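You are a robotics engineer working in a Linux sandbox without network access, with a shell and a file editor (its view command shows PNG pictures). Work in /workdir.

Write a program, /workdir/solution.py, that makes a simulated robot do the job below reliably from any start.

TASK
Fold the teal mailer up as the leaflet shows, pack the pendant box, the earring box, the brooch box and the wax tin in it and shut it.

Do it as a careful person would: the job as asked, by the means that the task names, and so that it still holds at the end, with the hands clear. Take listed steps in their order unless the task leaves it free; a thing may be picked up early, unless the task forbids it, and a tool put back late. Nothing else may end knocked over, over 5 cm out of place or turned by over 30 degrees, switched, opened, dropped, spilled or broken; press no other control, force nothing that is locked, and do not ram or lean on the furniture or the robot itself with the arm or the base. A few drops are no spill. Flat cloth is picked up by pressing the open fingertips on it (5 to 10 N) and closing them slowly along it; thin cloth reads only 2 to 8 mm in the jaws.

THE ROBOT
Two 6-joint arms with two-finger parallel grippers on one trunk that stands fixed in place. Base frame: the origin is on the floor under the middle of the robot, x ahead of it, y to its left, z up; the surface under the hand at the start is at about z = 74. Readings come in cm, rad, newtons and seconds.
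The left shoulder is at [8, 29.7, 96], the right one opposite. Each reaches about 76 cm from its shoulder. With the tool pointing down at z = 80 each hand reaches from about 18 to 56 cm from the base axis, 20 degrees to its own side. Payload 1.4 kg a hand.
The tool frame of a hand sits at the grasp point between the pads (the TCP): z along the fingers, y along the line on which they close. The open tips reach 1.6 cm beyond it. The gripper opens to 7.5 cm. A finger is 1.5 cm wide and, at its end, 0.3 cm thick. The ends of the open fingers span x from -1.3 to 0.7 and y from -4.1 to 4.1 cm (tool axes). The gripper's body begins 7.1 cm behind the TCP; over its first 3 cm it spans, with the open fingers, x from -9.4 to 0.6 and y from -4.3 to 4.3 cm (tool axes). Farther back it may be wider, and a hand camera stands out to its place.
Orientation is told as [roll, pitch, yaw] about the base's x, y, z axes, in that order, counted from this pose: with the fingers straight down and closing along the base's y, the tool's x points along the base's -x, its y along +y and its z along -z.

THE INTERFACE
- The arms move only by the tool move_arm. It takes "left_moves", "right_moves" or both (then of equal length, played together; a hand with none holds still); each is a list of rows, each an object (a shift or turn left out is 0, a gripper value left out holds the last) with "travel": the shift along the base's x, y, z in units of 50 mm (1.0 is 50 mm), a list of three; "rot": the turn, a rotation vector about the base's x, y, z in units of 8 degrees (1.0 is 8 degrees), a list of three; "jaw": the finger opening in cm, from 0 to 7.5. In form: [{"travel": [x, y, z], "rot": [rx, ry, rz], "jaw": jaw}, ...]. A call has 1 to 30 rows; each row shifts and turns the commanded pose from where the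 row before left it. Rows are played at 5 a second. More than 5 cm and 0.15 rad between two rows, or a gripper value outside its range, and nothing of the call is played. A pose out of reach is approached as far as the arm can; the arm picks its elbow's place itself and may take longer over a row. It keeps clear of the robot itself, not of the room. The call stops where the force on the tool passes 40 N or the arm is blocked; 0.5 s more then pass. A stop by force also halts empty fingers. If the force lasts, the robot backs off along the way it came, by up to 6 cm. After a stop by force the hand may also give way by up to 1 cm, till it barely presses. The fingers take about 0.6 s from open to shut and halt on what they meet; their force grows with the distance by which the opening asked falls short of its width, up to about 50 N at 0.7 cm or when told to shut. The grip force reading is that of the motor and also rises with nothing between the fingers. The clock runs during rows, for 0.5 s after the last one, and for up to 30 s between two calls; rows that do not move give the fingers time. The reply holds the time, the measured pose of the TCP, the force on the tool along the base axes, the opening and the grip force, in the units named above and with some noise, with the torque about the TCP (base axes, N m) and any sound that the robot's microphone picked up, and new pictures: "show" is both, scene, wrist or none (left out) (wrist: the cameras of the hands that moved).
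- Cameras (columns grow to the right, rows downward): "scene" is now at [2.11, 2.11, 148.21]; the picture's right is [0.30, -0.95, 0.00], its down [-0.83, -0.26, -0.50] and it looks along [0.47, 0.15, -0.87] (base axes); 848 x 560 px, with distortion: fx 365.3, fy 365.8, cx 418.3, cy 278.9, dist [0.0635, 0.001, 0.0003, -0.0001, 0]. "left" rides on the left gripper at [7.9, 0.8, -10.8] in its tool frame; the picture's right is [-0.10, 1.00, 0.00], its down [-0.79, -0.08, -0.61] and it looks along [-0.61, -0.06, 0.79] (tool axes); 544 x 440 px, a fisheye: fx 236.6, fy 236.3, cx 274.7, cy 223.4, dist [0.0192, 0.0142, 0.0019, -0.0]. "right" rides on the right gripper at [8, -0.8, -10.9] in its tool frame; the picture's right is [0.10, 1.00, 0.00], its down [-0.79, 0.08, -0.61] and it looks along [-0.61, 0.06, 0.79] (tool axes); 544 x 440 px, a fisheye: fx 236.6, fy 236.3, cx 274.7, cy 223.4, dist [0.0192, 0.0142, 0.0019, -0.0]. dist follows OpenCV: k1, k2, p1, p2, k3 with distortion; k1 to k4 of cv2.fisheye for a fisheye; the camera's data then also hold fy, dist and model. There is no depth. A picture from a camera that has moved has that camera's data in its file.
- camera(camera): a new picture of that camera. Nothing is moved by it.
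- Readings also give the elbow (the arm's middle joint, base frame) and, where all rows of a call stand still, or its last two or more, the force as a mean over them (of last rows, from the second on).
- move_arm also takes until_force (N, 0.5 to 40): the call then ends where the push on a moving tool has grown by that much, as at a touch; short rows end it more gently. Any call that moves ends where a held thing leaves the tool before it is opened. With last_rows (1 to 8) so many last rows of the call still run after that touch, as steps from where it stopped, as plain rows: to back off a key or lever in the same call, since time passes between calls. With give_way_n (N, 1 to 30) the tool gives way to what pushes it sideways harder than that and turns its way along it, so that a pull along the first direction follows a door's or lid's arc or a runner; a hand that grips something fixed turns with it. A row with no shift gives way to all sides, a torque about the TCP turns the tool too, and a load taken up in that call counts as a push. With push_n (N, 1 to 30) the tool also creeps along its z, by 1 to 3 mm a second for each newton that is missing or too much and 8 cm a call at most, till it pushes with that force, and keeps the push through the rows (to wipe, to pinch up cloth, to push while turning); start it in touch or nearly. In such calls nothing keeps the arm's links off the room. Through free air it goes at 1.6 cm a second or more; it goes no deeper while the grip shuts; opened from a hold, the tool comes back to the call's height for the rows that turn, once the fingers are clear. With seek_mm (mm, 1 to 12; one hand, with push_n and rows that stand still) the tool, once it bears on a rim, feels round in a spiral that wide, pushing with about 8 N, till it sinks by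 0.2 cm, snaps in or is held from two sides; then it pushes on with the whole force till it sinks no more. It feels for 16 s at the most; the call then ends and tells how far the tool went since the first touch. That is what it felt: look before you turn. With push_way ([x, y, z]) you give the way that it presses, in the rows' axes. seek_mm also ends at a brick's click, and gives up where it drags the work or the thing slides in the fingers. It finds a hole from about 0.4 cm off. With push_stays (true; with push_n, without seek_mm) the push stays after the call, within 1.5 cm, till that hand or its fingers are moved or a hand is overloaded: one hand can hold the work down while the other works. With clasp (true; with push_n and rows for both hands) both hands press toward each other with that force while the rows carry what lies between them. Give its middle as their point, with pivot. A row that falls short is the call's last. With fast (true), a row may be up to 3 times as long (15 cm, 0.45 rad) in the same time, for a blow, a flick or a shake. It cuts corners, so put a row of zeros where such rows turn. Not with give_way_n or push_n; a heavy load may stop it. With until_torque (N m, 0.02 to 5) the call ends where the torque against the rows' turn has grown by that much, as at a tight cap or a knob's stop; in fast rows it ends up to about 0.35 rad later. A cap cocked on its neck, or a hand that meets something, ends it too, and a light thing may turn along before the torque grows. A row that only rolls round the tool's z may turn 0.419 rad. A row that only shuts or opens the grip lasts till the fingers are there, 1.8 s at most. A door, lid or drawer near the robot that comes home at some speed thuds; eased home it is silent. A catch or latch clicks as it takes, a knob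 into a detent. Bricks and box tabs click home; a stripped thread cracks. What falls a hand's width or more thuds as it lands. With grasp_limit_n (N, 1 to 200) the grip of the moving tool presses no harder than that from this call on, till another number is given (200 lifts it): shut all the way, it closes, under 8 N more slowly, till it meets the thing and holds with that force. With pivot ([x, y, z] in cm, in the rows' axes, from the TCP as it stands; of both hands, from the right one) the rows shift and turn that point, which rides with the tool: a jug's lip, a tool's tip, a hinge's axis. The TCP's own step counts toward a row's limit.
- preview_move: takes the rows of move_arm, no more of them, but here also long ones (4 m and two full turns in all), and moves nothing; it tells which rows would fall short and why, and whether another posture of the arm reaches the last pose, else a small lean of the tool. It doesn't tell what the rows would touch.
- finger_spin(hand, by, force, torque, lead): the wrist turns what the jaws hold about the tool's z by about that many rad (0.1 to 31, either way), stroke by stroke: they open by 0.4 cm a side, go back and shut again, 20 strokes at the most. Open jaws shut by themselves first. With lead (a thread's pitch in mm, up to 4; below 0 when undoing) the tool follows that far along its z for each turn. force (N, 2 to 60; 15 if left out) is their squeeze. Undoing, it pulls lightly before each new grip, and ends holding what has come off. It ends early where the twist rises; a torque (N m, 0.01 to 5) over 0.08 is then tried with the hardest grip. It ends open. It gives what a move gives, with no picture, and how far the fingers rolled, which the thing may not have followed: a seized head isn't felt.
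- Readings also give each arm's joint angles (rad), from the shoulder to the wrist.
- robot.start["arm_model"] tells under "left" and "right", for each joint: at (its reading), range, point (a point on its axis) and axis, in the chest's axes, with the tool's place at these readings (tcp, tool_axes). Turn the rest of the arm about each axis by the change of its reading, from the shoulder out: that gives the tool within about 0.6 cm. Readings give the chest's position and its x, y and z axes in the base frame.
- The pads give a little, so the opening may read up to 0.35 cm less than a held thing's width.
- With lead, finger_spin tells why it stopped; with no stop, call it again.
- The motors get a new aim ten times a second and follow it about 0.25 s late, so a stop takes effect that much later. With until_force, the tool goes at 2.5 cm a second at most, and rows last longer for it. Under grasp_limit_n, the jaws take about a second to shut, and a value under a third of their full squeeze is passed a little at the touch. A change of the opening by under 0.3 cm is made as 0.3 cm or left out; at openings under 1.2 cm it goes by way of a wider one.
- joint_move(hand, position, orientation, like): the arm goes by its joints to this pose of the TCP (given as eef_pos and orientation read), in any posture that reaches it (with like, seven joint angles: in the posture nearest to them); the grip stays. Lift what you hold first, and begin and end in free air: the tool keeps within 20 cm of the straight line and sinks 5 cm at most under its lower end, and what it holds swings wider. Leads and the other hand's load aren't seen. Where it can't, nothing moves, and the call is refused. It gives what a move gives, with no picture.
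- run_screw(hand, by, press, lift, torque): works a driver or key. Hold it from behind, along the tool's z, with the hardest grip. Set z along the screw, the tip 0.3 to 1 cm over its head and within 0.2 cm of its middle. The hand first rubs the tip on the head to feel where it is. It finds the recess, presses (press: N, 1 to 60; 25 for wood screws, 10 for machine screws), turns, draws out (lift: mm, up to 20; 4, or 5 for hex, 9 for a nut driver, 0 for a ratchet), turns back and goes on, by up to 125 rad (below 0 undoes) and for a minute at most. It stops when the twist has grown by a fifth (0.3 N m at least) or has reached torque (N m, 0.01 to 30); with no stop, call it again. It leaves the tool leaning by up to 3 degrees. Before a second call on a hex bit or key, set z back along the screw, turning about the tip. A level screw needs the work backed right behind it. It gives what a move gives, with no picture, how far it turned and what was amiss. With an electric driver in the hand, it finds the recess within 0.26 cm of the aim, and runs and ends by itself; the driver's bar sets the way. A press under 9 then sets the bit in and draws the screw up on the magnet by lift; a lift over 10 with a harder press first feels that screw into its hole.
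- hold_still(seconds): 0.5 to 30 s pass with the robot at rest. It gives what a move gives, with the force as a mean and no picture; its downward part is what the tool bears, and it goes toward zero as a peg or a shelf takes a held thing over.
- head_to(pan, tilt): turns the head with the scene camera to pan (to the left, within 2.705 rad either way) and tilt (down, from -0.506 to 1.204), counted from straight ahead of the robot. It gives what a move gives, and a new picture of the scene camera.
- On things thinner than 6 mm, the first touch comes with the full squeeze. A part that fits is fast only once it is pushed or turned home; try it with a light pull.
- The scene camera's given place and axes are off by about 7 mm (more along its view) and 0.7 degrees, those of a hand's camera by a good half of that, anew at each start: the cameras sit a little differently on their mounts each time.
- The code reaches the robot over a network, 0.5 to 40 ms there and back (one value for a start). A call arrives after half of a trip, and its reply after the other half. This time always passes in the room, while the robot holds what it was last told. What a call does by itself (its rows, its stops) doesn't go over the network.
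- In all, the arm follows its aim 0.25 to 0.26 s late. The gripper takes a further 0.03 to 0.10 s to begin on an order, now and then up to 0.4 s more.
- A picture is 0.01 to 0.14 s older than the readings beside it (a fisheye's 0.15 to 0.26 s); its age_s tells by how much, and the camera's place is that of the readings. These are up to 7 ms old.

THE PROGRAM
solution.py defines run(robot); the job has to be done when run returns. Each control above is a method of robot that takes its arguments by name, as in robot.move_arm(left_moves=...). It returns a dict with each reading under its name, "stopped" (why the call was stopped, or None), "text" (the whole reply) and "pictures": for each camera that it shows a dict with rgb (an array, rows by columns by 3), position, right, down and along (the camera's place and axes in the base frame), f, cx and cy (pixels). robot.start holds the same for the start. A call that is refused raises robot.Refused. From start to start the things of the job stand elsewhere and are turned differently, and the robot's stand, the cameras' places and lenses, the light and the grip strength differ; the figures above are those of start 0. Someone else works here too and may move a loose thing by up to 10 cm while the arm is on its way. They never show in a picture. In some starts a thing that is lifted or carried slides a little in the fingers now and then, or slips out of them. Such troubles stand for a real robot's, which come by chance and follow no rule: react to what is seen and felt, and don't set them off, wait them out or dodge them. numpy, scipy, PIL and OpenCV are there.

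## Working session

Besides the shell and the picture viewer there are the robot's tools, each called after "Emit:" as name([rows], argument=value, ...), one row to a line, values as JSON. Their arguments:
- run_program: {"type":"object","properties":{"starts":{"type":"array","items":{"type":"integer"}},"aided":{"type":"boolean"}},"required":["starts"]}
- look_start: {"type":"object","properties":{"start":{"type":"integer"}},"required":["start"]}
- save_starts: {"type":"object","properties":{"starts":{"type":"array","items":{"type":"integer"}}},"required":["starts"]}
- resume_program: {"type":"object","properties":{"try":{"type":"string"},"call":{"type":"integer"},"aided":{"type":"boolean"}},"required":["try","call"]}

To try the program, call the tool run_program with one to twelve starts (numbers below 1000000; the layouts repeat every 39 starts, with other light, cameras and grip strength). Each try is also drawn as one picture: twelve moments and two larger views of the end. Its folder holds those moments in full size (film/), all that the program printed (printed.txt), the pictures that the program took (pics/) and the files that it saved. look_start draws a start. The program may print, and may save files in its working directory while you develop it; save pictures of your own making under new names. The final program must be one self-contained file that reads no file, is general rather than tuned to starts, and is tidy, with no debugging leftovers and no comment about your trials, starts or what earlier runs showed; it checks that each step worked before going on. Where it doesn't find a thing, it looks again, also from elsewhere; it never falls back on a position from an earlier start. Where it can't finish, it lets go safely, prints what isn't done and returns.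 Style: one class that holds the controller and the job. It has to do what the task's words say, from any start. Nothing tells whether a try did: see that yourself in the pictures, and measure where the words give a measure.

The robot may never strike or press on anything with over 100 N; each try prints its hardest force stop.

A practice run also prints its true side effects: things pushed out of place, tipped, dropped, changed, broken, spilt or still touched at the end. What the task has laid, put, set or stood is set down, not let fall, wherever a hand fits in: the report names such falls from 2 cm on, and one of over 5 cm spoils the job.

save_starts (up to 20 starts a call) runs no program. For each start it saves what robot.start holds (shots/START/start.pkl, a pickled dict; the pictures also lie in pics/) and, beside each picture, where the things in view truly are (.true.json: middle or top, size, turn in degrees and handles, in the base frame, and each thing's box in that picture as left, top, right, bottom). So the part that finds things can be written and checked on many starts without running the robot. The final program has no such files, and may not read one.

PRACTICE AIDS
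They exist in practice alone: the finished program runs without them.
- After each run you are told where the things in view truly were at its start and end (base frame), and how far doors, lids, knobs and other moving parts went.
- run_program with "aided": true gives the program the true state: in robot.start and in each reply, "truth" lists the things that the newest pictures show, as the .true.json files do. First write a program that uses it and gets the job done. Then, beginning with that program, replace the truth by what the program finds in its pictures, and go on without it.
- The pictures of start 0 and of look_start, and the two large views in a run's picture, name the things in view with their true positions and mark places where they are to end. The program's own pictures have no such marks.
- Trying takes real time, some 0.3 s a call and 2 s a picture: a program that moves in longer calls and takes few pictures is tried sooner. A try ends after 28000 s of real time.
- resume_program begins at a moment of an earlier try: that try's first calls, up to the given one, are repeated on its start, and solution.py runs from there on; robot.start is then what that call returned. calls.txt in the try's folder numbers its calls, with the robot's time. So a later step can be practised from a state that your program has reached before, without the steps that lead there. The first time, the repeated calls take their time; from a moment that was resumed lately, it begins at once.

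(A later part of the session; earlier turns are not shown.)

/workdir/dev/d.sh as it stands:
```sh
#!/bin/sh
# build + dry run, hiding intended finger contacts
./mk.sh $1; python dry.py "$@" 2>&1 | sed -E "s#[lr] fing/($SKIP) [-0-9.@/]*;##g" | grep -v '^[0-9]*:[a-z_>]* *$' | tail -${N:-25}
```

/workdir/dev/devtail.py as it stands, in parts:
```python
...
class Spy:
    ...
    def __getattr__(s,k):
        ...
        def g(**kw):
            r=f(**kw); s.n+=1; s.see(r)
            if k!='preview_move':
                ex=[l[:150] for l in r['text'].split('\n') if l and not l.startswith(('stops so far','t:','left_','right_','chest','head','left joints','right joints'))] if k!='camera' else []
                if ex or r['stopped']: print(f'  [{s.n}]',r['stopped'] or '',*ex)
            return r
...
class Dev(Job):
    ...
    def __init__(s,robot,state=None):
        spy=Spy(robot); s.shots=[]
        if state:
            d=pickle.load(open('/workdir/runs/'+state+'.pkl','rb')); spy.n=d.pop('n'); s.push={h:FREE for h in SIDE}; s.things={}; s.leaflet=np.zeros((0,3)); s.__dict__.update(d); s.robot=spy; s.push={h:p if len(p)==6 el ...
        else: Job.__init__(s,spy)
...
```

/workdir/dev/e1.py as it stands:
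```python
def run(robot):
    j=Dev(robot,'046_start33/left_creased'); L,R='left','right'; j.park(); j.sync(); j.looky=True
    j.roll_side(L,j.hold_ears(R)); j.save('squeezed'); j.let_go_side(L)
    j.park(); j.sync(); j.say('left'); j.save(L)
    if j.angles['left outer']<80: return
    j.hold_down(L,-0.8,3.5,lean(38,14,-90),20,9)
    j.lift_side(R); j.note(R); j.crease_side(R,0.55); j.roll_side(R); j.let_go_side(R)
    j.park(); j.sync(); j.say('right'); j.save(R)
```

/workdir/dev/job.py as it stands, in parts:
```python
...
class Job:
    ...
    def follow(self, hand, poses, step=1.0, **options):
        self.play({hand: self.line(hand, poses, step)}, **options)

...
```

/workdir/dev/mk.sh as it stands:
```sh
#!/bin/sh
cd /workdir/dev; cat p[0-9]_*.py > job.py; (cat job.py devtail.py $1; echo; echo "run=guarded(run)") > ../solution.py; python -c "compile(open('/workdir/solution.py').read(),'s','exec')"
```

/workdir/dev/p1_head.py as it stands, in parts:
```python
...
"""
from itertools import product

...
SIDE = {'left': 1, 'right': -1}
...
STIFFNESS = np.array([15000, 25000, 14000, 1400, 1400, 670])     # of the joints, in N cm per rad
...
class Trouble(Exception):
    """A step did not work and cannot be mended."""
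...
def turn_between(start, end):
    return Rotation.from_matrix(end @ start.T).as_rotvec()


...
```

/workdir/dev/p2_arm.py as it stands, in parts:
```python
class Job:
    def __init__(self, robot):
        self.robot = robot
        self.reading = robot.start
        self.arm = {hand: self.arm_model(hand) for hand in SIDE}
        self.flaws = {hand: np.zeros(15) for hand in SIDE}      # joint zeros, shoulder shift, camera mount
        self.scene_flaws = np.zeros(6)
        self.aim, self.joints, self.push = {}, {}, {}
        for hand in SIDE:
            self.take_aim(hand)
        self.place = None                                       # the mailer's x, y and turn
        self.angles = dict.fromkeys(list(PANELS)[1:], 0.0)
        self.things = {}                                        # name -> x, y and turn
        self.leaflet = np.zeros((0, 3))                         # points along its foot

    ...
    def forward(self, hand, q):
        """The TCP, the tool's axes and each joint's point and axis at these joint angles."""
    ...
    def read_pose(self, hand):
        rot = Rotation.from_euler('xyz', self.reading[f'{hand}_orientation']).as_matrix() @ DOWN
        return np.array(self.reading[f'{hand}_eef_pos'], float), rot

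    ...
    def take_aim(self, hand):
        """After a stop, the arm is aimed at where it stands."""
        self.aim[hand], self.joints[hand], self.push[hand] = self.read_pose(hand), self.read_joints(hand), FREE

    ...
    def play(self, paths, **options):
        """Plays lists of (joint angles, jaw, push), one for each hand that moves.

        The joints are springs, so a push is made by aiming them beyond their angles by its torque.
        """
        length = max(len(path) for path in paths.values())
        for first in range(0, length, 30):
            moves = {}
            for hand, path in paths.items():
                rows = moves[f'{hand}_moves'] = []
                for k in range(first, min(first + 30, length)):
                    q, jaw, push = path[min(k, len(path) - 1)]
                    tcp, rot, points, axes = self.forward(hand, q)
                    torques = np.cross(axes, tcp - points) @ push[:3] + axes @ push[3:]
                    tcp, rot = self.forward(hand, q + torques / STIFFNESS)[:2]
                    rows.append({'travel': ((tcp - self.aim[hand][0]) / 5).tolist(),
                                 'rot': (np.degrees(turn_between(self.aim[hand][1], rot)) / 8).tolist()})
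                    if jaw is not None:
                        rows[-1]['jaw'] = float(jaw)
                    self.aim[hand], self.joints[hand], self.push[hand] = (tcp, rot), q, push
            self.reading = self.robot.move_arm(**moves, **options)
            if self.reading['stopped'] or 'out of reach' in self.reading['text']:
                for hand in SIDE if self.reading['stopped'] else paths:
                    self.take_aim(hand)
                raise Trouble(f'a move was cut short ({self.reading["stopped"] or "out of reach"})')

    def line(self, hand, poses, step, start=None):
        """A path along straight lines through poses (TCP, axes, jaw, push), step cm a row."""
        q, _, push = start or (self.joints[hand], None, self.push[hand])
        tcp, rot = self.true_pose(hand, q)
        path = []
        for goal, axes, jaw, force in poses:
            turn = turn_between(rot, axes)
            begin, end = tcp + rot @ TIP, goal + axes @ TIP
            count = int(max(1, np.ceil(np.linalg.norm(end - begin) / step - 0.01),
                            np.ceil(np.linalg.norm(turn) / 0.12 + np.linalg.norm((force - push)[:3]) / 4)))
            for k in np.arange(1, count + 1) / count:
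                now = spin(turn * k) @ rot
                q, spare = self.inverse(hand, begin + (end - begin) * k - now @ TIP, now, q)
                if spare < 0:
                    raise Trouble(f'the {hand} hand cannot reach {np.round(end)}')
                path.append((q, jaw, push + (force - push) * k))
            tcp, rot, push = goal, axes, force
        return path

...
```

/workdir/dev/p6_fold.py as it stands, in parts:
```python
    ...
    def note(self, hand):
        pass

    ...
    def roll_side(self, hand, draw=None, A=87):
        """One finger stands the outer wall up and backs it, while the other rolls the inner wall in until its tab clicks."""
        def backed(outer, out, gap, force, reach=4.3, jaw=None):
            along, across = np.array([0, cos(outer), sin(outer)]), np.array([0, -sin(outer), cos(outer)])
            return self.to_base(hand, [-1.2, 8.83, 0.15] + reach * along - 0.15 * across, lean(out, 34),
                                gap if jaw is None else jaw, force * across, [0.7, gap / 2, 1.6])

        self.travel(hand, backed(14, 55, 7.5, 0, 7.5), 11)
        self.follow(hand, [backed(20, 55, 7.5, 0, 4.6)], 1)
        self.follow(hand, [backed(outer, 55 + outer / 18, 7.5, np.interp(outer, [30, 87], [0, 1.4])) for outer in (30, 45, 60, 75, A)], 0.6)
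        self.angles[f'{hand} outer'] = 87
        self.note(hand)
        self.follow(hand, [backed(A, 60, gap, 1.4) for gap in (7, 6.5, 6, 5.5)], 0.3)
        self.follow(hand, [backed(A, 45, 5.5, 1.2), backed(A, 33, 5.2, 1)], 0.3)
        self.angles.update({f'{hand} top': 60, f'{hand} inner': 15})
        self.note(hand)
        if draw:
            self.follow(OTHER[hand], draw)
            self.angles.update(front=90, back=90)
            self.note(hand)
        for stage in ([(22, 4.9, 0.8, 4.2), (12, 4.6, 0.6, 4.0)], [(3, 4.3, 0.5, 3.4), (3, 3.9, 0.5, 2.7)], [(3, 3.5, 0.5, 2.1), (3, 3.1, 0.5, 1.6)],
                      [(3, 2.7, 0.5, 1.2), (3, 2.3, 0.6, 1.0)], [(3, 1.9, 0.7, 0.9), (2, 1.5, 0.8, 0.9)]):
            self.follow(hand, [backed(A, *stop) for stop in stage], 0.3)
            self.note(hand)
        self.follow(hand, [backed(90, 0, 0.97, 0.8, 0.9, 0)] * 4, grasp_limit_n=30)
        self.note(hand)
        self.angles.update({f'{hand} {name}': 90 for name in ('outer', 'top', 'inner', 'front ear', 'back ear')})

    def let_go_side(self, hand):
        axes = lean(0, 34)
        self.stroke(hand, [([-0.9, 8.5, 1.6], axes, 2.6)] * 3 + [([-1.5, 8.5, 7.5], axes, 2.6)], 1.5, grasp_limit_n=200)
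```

```bash
cd /workdir/dev; python - <<'E'
s=open('p2_arm.py').read()
a=s.index("        length = max(len(path) for path in paths.values())"); b=s.index("    def line(")
s=s[:a]+'''        length, first = max(len(path) for path in paths.values()), 0
        while first < length:
            moves = {}
            for hand, path in paths.items():
                rows = moves[f'{hand}_moves'] = []
                for k in range(first, min(first + 30, length)):
                    q, jaw, push = path[min(k, len(path) - 1)]
                    tcp, rot, points, axes = self.forward(hand, q)
                    torques = np.cross(axes, tcp - points) @ push[:3] + axes @ push[3:]
                    tcp, rot = self.forward(hand, q + torques / STIFFNESS)[:2]
                    rows.append({'travel': ((tcp - self.aim[hand][0]) / 5).tolist(),
                                 'rot': (np.degrees(turn_between(self.aim[hand][1], rot)) / 8).tolist()})
                    if jaw is not None:
                        rows[-1]['jaw'] = float(jaw)
                    self.aim[hand], self.joints[hand], self.push[hand] = (tcp, rot), q, push
            self.reading = self.robot.move_arm(**moves, **options)
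            stopped = self.reading['stopped']
            if stopped and 'left the tool' in stopped and not self.load:
                # Only card has slid out from between the fingers: go on from that row.
                paths = {hand: paths.get(hand, [(self.joints[hand], None, self.push[hand])]) for hand in SIDE}
                self.aim = {hand: self.read_pose(hand) for hand in SIDE}
                first += max(1, int(re.search(r'row (\\d+)', stopped)[1]) - 1)
            elif stopped or 'out of reach' in self.reading['text']:
                for hand in SIDE if stopped else paths:
                    self.take_aim(hand)
                raise Trouble(f'a move was cut short ({stopped or "out of reach"})')
            else:
                first += 30

'''+s[b:]
s=s.replace("        self.leaflet = np","        self.load = None                                        # the thing being carried\n        self.leaflet = np")
open('p2_arm.py','w').write(s)
s=open('p1_head.py').read()
s=s.replace("from itertools import product","import re\nfrom itertools import product")
open('p1_head.py','w').write(s)
s=open('devtail.py').read()
s=s.replace("s.things={}; s.leaflet","s.things={}; s.load=None; s.leaflet")
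s=s.replace("if ex or r['stopped']: print(f'  [{s.n}]',r['stopped'] or '',*ex)","if ex or r['stopped']: print(f'  [{s.n}]',*(ex or [r['stopped']]),r['left_force'],r['right_force'])")
open('devtail.py','w').write(s)
E
sed -i 's/j.park(); j.sync(); j.looky=True/j.park(); j.sync(); j.looky=j.verbose=True/' e1.py
SKIP="(left|right) (inner|outer|top)|right (front|back) ear" ./d.sh e1.py
```

```text
2:park ROW right -1.0@;
3:roll_side      l fing/left front ear -0.1@;
dry ok
```

Emit:
resume_program(try="046_start33", call=198, aided=true)

```text
start 33: the program ran to its end; ended at 473 s after 33 calls; force stops 0; side effects: none; picture: runs/051_start33/film.png
truly, at the start (base frame, cm): teal mailer middle [42.1, 2.7, 74.1], turned -84.0 degrees; pendant box middle [45.8, 27.1, 74.9], turned -30.0 degrees; teal mailer inside top [42.5, 2.7, 74.3], turned -84.0 degrees; earring box middle [59.0, -16.9, 74.9], turned -66.0 degrees; brooch box middle [55.1, -24.2, 74.9], turned 57.0 degrees; wax tin middle [47.3, 19.7, 74.8], turned -55.0 degrees; teal mailer right front ear middle [35.5, -8.7, 74.1], turned to -0.0 degrees (shut 90.0, open 0.0); teal mailer right outer wall middle [43.2, -8.8, 74.1], turned to -0.0 degrees (shut 90.0, open 0.0); teal mailer front wall middle [34.4, 1.9, 74.1], turned to 0.0 degrees (shut 90.0, open 0.0); teal mailer right wall top middle [43.5, -11.7, 74.1], turned to -0.0 degrees (shut 90.0, open 0.0); teal mailer right inner wall middle [43.8, -14.6, 74.1], turned to -0.0 degrees (shut 90.0, open 0.0); teal mailer right back ear middle [50.8, -7.2, 74.1], turned to 0.0 degrees (shut 90.0, open 0.0); teal mailer left front ear middle [33.5, 12.6, 74.1], turned to -0.0 degrees (shut 90.0, open 0.0); teal mailer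 back wall middle [49.9, 3.4, 74.1], turned to -0.0 degrees (shut 90.0, open 0.0); teal mailer left outer wall middle [41.0, 14.1, 74.1], turned to -0.0 degrees (shut 90.0, open 0.0); teal mailer right lid wing middle [58.5, -5.4, 74.1], turned to 0.0 degrees (shut 90.0, open 0.0)
truly, at the end (base frame, cm): teal mailer middle [41.9, 0.9, 74.1], turned -93.0 degrees; pendant box middle [45.8, 27.1, 74.9], turned -30.0 degrees; teal mailer inside top [42.3, 0.9, 74.3], turned -93.0 degrees; earring box middle [59.0, -16.9, 74.9], turned -66.0 degrees; brooch box middle [55.1, -24.2, 74.9], turned 57.0 degrees; wax tin middle [49.9, 19.2, 74.8], turned -62.0 degrees; teal mailer right inner wall middle [40.9, -16.4, 74.7], turned to 8.6 degrees (shut 90.0, open 0.0); teal mailer left wall top middle [42.5, 12.9, 78.7], turned to 56.9 degrees (shut 90.0, open 0.0); teal mailer left inner wall middle [42.4, 10.6, 80.3], turned to 39.1 degrees (shut 90.0, open 0.0); teal mailer left front ear middle [38.9, 10.0, 77.0], turned to 79.4 degrees (shut 90.0, open 0.0); teal mailer right wall top middle [41.1, -13.6, 74.3], turned to 0.9 degrees (shut 90.0, open 0.0); teal mailer left outer wall middle [42.4, 11.4, 76.2], turned to 51.8 degrees (shut 90.0, open 0.0); teal mailer right front ear middle [37.9, -8.2, 77.0], turned to 69.5 degrees (shut 90.0, open 0.0); teal mailer left lid wing middle [49.1, 10.1, 84.4], turned to 11.4 degrees (shut 90.0, open 0.0); teal mailer right lid wing middle [48.4, -9.1, 84.3], turned to 0.2 degrees (shut 90.0, open 0.0); teal mailer right outer wall middle [41.3, -10.6, 74.2], turned to 1.0 degrees (shut 90.0, open 0.0)
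truly, parts that move: teal mailer right front ear turns from 90 (shut) to 0 (open) degrees: -0 at the start, -0 to 77.8 on the way, 69.5 at the end; teal mailer right outer wall turns from 90 (shut) to 0 (open) degrees: -0 at the start, -0 to 7 on the way, 1 at the end; teal mailer front wall turns from 90 (shut) to 0 (open) degrees: 0 at the start, 0 to 88.6 on the way, 88.6 at the end; teal mailer right wall top turns from 90 (shut) to 0 (open) degrees: -0 at the start, -0 to 1 on the way, 0.9 at the end; teal mailer right inner wall turns from 90 (shut) to 0 (open) degrees: -0 at the start, -0 to 8.6 on the way, 8.6 at the end; teal mailer right back ear turns from 90 (shut) to 0 (open) degrees: 0 at the start, 0 to 79.5 on the way, 75.8 at the end; teal mailer left front ear turns from 90 (shut) to 0 (open) degrees: -0 at the start, -0 to 90.4 on the way, 79.4 at the end; teal mailer back wall turns from 90 (shut) to 0 (open) degrees: -0 at the start, -0 to 91.4 on the way, 91.4 at the end
  [208] l [-1.   7.4  7.9] g7.5/0 LfrontE=88.6 LbackE=88.6 RbackE=77.7 Louter=87.2 Linner=11.5  | hold [-0.4  7.7  5. ] [ 0.  1. 16.]
  [211] l [-0.9  6.8  6.2] g5.2/1 LfrontE=90.4 Ltop=58.1 Linner=14.5  | hold [-0.4  7.6  5. ] [-0.  3. 16.]
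  [213] l [-0.9  6.9  6.2] g5.2/1 Lwing=4.6  | hold [-0.4  7.7  4.2] [-1.  2. 16.]
  [215] l [-0.8  6.7  5.1] g4.6/0 Louter=90.4 Ltop=78.6 Linner=16.3 Lwing=11.4  | hold [-0.4  7.6  4.2] [-0.  1. 16.]
  [217] l [-0.6  7.   3.6] g3.9/1 Ltop=99.0 Linner=23.3  | hold [-0.4  7.6  4.2] [-0.  3. 16.]
  [219] l [-0.5  7.4  2.6] g3.0/2 Linner=44.5  | hold [-0.4  7.6  4.2] [-0.  2. 16.]
  [221] l [-0.4  7.7  2. ] g2.3/3 Linner=57.5  | hold [-0.4  7.6  4.2] [-0.  3. 16.]
  [223] l [-0.4  7.9  2. ] g2.0/36 Linner=70.1  | hold [-0.4  7.6  4.2] [-0.  2. 15.]
  [225] l [-0.4  7.9  2. ] g2.0/30 Linner=73.3  | hold [-0.4  7.6  4.2] [-1.  2. 16.]
== saved squeezed call 226 t 461.8
left [230] LfrontE=79.4 RfrontE=69.5 Louter=51.8 Router=1.0 Ltop=56.9 Rtop=0.9 Linner=39.1 Rinner=8.6 Lwing=11.4 P [41.9  0.9 -3.1]
== saved left call 231 t 473.2
```

```bash
cd /workdir/dev; python - <<'E'
s=open('p6_fold.py').read()
a=s.index("        for stage in ([(22, 4.9"); b=s.index("        self.angles.update({f'{hand} {name}': 90 for")
s=s[:a]+'''        for stage in ([(22, 4.9, 0.8, 4.2, 1), (12, 4.6, 0.6, 4.0, 2)], [(3, 4.5, 0.5, 3.0, 3), (3, 4.4, 0.5, 2.0, 4)], [(3, 4.2, 0.5, 1.0, 4), (3, 3.9, 0.5, 0.3, 4)],
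                      [(3, 3.5, 0.5, 0.3, 1), (3, 3.1, 0.5, 0.3, 0)], [(3, 2.7, 0.5, 0.3), (3, 2.3, 0.6, 0.3)], [(2, 1.9, 0.7, 0.3), (1, 1.5, 0.8, 0.3)]):
            self.follow(hand, [backed(A, *stop) for stop in stage], 0.3)
            self.note(hand)
        self.follow(hand, [backed(90, 0, 0.97, 0.8, 0.3, 0, 0)] * 4, grasp_limit_n=30)
        self.note(hand)
        self.follow(hand, [backed(90, 0, 0.97, 0.8, 0.3, 0, 1.2)] * 4, grasp_limit_n=200)
        self.note(hand)
'''+s[b:]
s=s.replace("def backed(outer, out, gap, force, reach=4.3, jaw=None):","def backed(outer, out, gap, force, reach=4.3, down=0, jaw=None):").replace("force * across, [0.7, gap / 2, 1.6])","force * across - [0, 0, down], [0.7, gap / 2, 1.6])")
s=s.replace("([-0.9, 8.5, 1.6], axes, 2.6)] * 3","([-0.9, 8.5, 1.0], axes, 2.6)] * 3")
open('p6_fold.py','w').write(s)
E
sed -i 's/j.looky=j.verbose=True/j.looky=True/' e1.py
SKIP="(left|right) (inner|outer|top)|right (front|back) ear" ./d.sh e1.py
```

```text
2:park ROW right -1.0@;
3:roll_side      l fing/left front ear -0.1@; l fing/front 0.3@; l fing/left back ear 0.4@;
3:let_go_side l fing/front 0.4@;  
7:roll_side       LR fB/body 2.5@; r fing/front 0.3@; 
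7:let_go_side   r fing/front 0.4@;
dry ok
```

```bash
cd /workdir/dev; sed -i 's/\[-1.2, 8.83, 0.15\] + reach/[-0.9, 8.83, 0.15] + reach/; s/lean(out, 34)/lean(out, 33)/; s/axes = lean(0, 34)/axes = lean(0, 33)/; s/\[-0.9, 8.5, 1.0\]/[-0.5, 8.5, 1.0]/' p6_fold.py; SKIP="(left|right) (inner|outer|top)|right (front|back) ear" ./d.sh e1.py
```

```text
2:park ROW right -1.0@;
3:roll_side      l fing/left front ear -0.1@; l fing/left back ear 0.0@; l fing/left wing 0.1@;
3:let_go_side l fing/left wing 0.1@;  
7:roll_side       LR fB/body 2.5@;  r body/right inner 0.9@;
dry ok
```

Emit:
resume_program(try="046_start33", call=198, aided=true)

```text
start 33: the program crashed; ended at 462 s after 27 calls; force stops 0; side effects: mailer is still touched; mailer left side is still touched; mailer left inner is still touched; mailer right front ear is still touched; picture: runs/052_start33/film.png
truly, at the start (base frame, cm): teal mailer middle [42.1, 2.7, 74.1], turned -84.0 degrees; pendant box middle [45.8, 27.1, 74.9], turned -30.0 degrees; teal mailer inside top [42.5, 2.7, 74.3], turned -84.0 degrees; earring box middle [59.0, -16.9, 74.9], turned -66.0 degrees; brooch box middle [55.1, -24.2, 74.9], turned 57.0 degrees; wax tin middle [47.3, 19.7, 74.8], turned -55.0 degrees; teal mailer right front ear middle [35.5, -8.7, 74.1], turned to -0.0 degrees (shut 90.0, open 0.0); teal mailer right outer wall middle [43.2, -8.8, 74.1], turned to -0.0 degrees (shut 90.0, open 0.0); teal mailer front wall middle [34.4, 1.9, 74.1], turned to 0.0 degrees (shut 90.0, open 0.0); teal mailer right wall top middle [43.5, -11.7, 74.1], turned to -0.0 degrees (shut 90.0, open 0.0); teal mailer right inner wall middle [43.8, -14.6, 74.1], turned to -0.0 degrees (shut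 90.0, open 0.0); teal mailer right back ear middle [50.8, -7.2, 74.1], turned to 0.0 degrees (shut 90.0, open 0.0); teal mailer left front ear middle [33.5, 12.6, 74.1], turned to -0.0 degrees (shut 90.0, open 0.0); teal mailer back wall middle [49.9, 3.4, 74.1], turned to -0.0 degrees (shut 90.0, open 0.0); teal mailer left outer wall middle [41.0, 14.1, 74.1], turned to -0.0 degrees (shut 90.0, open 0.0); teal mailer right lid wing middle [58.5, -5.4, 74.1], turned to 0.0 degrees (shut 90.0, open 0.0)
truly, at the end (base frame, cm): teal mailer middle [42.1, 0.2, 74.2], turned -94.0 degrees; pendant box middle [45.8, 27.1, 74.9], turned -30.0 degrees; teal mailer inside top [42.5, 0.2, 74.3], turned -94.0 degrees; earring box middle [59.0, -16.9, 74.9], turned -66.0 degrees; brooch box middle [55.1, -24.2, 74.9], turned 57.0 degrees; wax tin middle [49.9, 19.2, 74.8], turned -62.0 degrees; teal mailer left outer wall middle [42.8, 9.1, 76.9], turned to 89.4 degrees (shut 90.0, open 0.0); teal mailer left front ear middle [39.5, 9.0, 77.0], turned to 89.3 degrees (shut 90.0, open 0.0); teal mailer left inner wall middle [42.7, 8.2, 77.2], turned to 102.6 degrees (shut 90.0, open 0.0); teal mailer left wall top middle [42.8, 8.8, 79.6], turned to 71.2 degrees (shut 90.0, open 0.0); teal mailer right back ear middle [44.3, -8.9, 76.6], turned to 79.6 degrees (shut 90.0, open 0.0); teal mailer right front ear middle [38.1, -8.5, 76.9], turned to 76.8 degrees (shut 90.0, open 0.0); teal mailer left back ear middle [45.6, 8.5, 76.7], turned to 89.4 degrees (shut 90.0, open 0.0); teal mailer right outer wall middle [41.2, -11.2, 74.2], turned to 1.0 degrees (shut 90.0, open 0.0); teal mailer right lid wing middle [46.5, -9.8, 84.5], turned to 0.2 degrees (shut 90.0, open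 0.0); teal mailer right wall top middle [41.0, -14.2, 74.2], turned to 0.9 degrees (shut 90.0, open 0.0)
truly, parts that move: teal mailer right front ear turns from 90 (shut) to 0 (open) degrees: -0 at the start, -0 to 77.9 on the way, 76.8 at the end; teal mailer right outer wall turns from 90 (shut) to 0 (open) degrees: -0 at the start, -0 to 1.3 on the way, 1 at the end; teal mailer front wall turns from 90 (shut) to 0 (open) degrees: 0 at the start, 0 to 88.8 on the way, 82.5 at the end; teal mailer right wall top turns from 90 (shut) to 0 (open) degrees: -0 at the start, -0 to 1 on the way, 0.9 at the end; teal mailer right inner wall turns from 90 (shut) to 0 (open) degrees: -0 at the start, -0 to 8.6 on the way, 8.6 at the end; teal mailer right back ear turns from 90 (shut) to 0 (open) degrees: 0 at the start, 0 to 80.1 on the way, 79.6 at the end; teal mailer left front ear turns from 90 (shut) to 0 (open) degrees: -0 at the start, -0 to 90 on the way, 89.3 at the end; teal mailer back wall turns from 90 (shut) to 0 (open) degrees: -0 at the start, -0 to 76.2 on the way, 76.2 at the end
  [208] l [-0.7  7.4  7.7] g7.5/0 LfrontE=88.4 LbackE=88.4 Louter=86.6 Linner=11.5 
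  [211] l [-0.6  6.9  6.2] g5.2/0 Louter=88.3 Ltop=58.1 Linner=15.2 
  [213] l [-0.6  6.9  6.1] g5.2/1 RfrontE=75.9 Linner=13.2 Lwing=3.5 
  [215] l [-0.7  6.7  4.9] g4.6/0 Louter=90.4 Ltop=80.7 Linner=16.7 Lwing=11.0 
  [217] l [-0.9  6.8  2.4] g4.3/1 LfrontE=90.0 LbackE=90.0 Ltop=99.6 Linner=32.2 
  [219] l [-1.2  7.   0.4] g3.9/0 front=88.8 Louter=88.5 Linner=49.7 
  [221] l [-1.   7.4  0.5] g3.1/2 Linner=57.9 
  [223] l [-1.1  7.8  0.5] g2.2/6 Linner=81.1 
  [224] stopped in row 2 (left hand): the held thing left the tool; the commanded pose is now the measured one [0.6, -0.3, 0.1] [0.8, 0.1, 1.5]
Traceback (most recent call last):
  File "solution.py", line 940, in run
    try: f(robot)
         ~^^^^^^^
  File "solution.py", line 946, in run
    j.roll_side(L,j.hold_ears(R)); j.save('squeezed'); j.let_go_side(L)
    ~~~~~~~~~~~^^^^^^^^^^^^^^^^^^
  File "solution.py", line 843, in roll_side
    self.follow(hand, [backed(A, *stop) for stop in stage], 0.3)
    ~~~~~~~~~~~^^^^^^^^^^^^^^^^^^^^^^^^^^^^^^^^^^^^^^^^^^^^^^^^^
  File "solution.py", line 367, in follow
    self.play({hand: self.line(hand, poses, step)}, **options)
    ~~~~~~~~~^^^^^^^^^^^^^^^^^^^^^^^^^^^^^^^^^^^^^^^^^^^^^^^^^
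  File "solution.py", line 932, in play
    try: Job.play(s,paths,**o)
         ~~~~~~~~^^^^^^^^^^^^^
  File "solution.py", line 302, in play
    self.reading = self.robot.move_arm(**moves, **options)
                   ~~~~~~~~~~~~~~~~~~~^^^^^^^^^^^^^^^^^^^^
  File "solution.py", line 873, in g
    r=f(**kw); s.n+=1; s.see(r)
Refused: row 1 steps farther than a row can; nothing moved
```

```bash
cd /workdir/dev; python - <<'E'
s=open('p2_arm.py').read()
a=s.index("                # Only card has slid"); b=s.index("            elif stopped or")
s=s[:a]+'''                # Only card has slid between the fingers: press again, and go on from that row.
                first += int(re.search(r'row (\\d+)', stopped)[1])
                for hand in SIDE:
                    path = paths.get(hand, [(self.joints[hand], None, self.push[hand])])
                    q, jaw, push = path[min(first, len(path)) - 1]
                    paths[hand] = [(q, jaw, k * push) for k in (0, 0.25, 0.5, 0.75, 1)] + path[first:]
                    self.aim[hand] = self.read_pose(hand)
                return self.play(paths, **options)
'''+s[b:]
s=s.replace("""        length, first = max(len(path) for path in paths.values()), 0
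        while first < length:
""","""        length = max(len(path) for path in paths.values())
        for first in range(0, length, 30):
""").replace("""            else:
                first += 30
""","").replace("            elif stopped or 'out of","            if stopped or 'out of")
open('p2_arm.py','w').write(s)
s=open('p6_fold.py').read()
a=s.index("        for stage in ([(22, 4.9"); b=s.index("        self.angles.update({f'{hand} {name}': 90 for")
s=s[:a]+'''        self.follow(hand, [backed(A, *stop) for stop in ((22, 4.9, 0.8, 4.2, 1), (12, 4.6, 0.6, 4.0, 2), (3, 4.5, 0.5, 3.0, 3), (3, 4.4, 0.5, 2.0, 3),
                                                         (3, 4.2, 0.5, 1.0, 3), (3, 3.9, 0.5, 0.5, 3))], 0.3)
        self.note(hand)
        self.follow(hand, [backed(90, 1, gap, 0.8, 0.6, 0, 0) for gap in (3, 2.2, 1.5, 1, 1, 1, 1, 1)], 0.5, grasp_limit_n=25)
        self.note(hand)
        self.follow(hand, [backed(90, 0, 0.97, 0.8, 0.6, 0, 1.3)] * 4, grasp_limit_n=200)
        self.note(hand)
        self.follow(hand, [backed(90, 0, 0.97, 0.8, 0.6, 0, 0)] * 6, grasp_limit_n=50)
        self.note(hand)
'''+s[b:]
open('p6_fold.py','w').write(s)
E
sed -i 's/j.looky=True/j.looky=j.verbose=True/' e1.py
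SKIP="(left|right) (inner|outer|top)|right (front|back) ear" ./d.sh e1.py
```

```text
2:park ROW right -1.0@;
3:roll_side      l fing/left front ear -0.1@; l fing/left back ear 0.1@; l fing/left wing 0.1@;
3:let_go_side l fing/left wing 0.1@;  
7:roll_side       LR fB/body 2.5@; 
dry ok
```

Emit:
resume_program(try="046_start33", call=198, aided=true)

```text
start 33: the program ran to its end; ended at 475 s after 29 calls; force stops 0; side effects: none; picture: runs/053_start33/film.png
truly, at the start (base frame, cm): teal mailer middle [42.1, 2.7, 74.1], turned -84.0 degrees; pendant box middle [45.8, 27.1, 74.9], turned -30.0 degrees; teal mailer inside top [42.5, 2.7, 74.3], turned -84.0 degrees; earring box middle [59.0, -16.9, 74.9], turned -66.0 degrees; brooch box middle [55.1, -24.2, 74.9], turned 57.0 degrees; wax tin middle [47.3, 19.7, 74.8], turned -55.0 degrees; teal mailer right front ear middle [35.5, -8.7, 74.1], turned to -0.0 degrees (shut 90.0, open 0.0); teal mailer right outer wall middle [43.2, -8.8, 74.1], turned to -0.0 degrees (shut 90.0, open 0.0); teal mailer front wall middle [34.4, 1.9, 74.1], turned to 0.0 degrees (shut 90.0, open 0.0); teal mailer right wall top middle [43.5, -11.7, 74.1], turned to -0.0 degrees (shut 90.0, open 0.0); teal mailer right inner wall middle [43.8, -14.6, 74.1], turned to -0.0 degrees (shut 90.0, open 0.0); teal mailer right back ear middle [50.8, -7.2, 74.1], turned to 0.0 degrees (shut 90.0, open 0.0); teal mailer left front ear middle [33.5, 12.6, 74.1], turned to -0.0 degrees (shut 90.0, open 0.0); teal mailer back wall middle [49.9, 3.4, 74.1], turned to -0.0 degrees (shut 90.0, open 0.0); teal mailer left outer wall middle [41.0, 14.1, 74.1], turned to -0.0 degrees (shut 90.0, open 0.0);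 teal mailer right lid wing middle [58.5, -5.4, 74.1], turned to 0.0 degrees (shut 90.0, open 0.0)
truly, at the end (base frame, cm): teal mailer middle [42.1, 0.4, 74.1], turned -94.0 degrees; pendant box middle [45.8, 27.1, 74.9], turned -30.0 degrees; teal mailer inside top [42.5, 0.4, 74.3], turned -94.0 degrees; earring box middle [59.0, -16.9, 74.9], turned -66.0 degrees; brooch box middle [55.1, -24.2, 74.9], turned 57.0 degrees; wax tin middle [49.9, 19.2, 74.8], turned -62.0 degrees; teal mailer right inner wall middle [40.8, -16.9, 74.7], turned to 8.6 degrees (shut 90.0, open 0.0); teal mailer right wall top middle [41.0, -14.0, 74.3], turned to 0.9 degrees (shut 90.0, open 0.0); teal mailer left inner wall middle [42.7, 9.9, 79.4], turned to 61.9 degrees (shut 90.0, open 0.0); teal mailer left front ear middle [39.3, 9.6, 77.0], turned to 79.5 degrees (shut 90.0, open 0.0); teal mailer right front ear middle [38.0, -8.3, 77.0], turned to 76.6 degrees (shut 90.0, open 0.0); teal mailer right lid wing middle [48.3, -9.7, 84.4], turned to 0.2 degrees (shut 90.0, open 0.0); teal mailer left outer wall middle [42.8, 10.9, 76.2], turned to 50.4 degrees (shut 90.0, open 0.0); teal mailer right outer wall middle [41.2, -11.0, 74.2], turned to 1.0 degrees (shut 90.0, open 0.0); teal mailer left lid wing middle [49.4, 9.5, 84.4], turned to 9.0 degrees (shut 90.0, open 0.0); teal mailer right back ear middle [44.8, -8.7, 77.0], turned to 79.3 degrees (shut 90.0, open 0.0)
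truly, parts that move: teal mailer right front ear turns from 90 (shut) to 0 (open) degrees: -0 at the start, -0 to 77.7 on the way, 76.6 at the end; teal mailer right outer wall turns from 90 (shut) to 0 (open) degrees: -0 at the start, -0 to 3.2 on the way, 1 at the end; teal mailer front wall turns from 90 (shut) to 0 (open) degrees: 0 at the start, 0 to 87.9 on the way, 87.9 at the end; teal mailer right wall top turns from 90 (shut) to 0 (open) degrees: -0 at the start, -0 to 1 on the way, 0.9 at the end; teal mailer right inner wall turns from 90 (shut) to 0 (open) degrees: -0 at the start, -0 to 8.6 on the way, 8.6 at the end; teal mailer right back ear turns from 90 (shut) to 0 (open) degrees: 0 at the start, 0 to 79.5 on the way, 79.3 at the end; teal mailer left front ear turns from 90 (shut) to 0 (open) degrees: -0 at the start, -0 to 89.7 on the way, 79.5 at the end; teal mailer back wall turns from 90 (shut) to 0 (open) degrees: -0 at the start, -0 to 91.8 on the way, 91.8 at the end
  [208] l [-0.7  7.4  7.7] g7.5/0 LfrontE=88.3 LbackE=88.4 RbackE=77.9 Louter=86.3 Linner=11.5  | hold [-0.4  7.6  5. ] [-1.  2. 17.]
  [211] l [-0.6  6.9  6.2] g5.2/0 Louter=88.5 Ltop=58.4 Linner=14.5  | hold [-0.4  7.6  5. ] [ 1.  0. 17.]
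  [213] l [-0.6  6.9  6.1] g5.2/1 RfrontE=75.3 Lwing=0.7  | hold [-0.4  7.7  4.1] [-2.  2. 18.]
  [215] l [-0.8  7.   0.9] g3.8/1 front=87.7 Louter=90.2 Linner=48.6  | hold [-0.4  7.6  4.1] [ 0.  2. 18.]
  [217] l [-0.7  8.4  0.9] g1.0/6 Linner=110.0  | hold [-0.4  7.6  4.1] [ 0.  3. 16.]
  [219] l [-0.7  8.3  1. ] g1.3/0 Linner=106.2  | hold [-0.4  7.6  4.1] [-1.  3. 16.]
  [221] l [-0.7  8.4  1. ] g0.8/49 Linner=110.8  | hold [-0.4  7.6  4.1] [ 2.  2. 16.]
== saved squeezed call 222 t 462.9
left [226] LfrontE=79.5 RfrontE=76.6 RbackE=79.3 Louter=50.4 Router=1.0 Rtop=0.9 Linner=61.9 Rinner=8.6 Lwing=9.0 P [42.1  0.4 -4.2]
== saved left call 227 t 475.2
```

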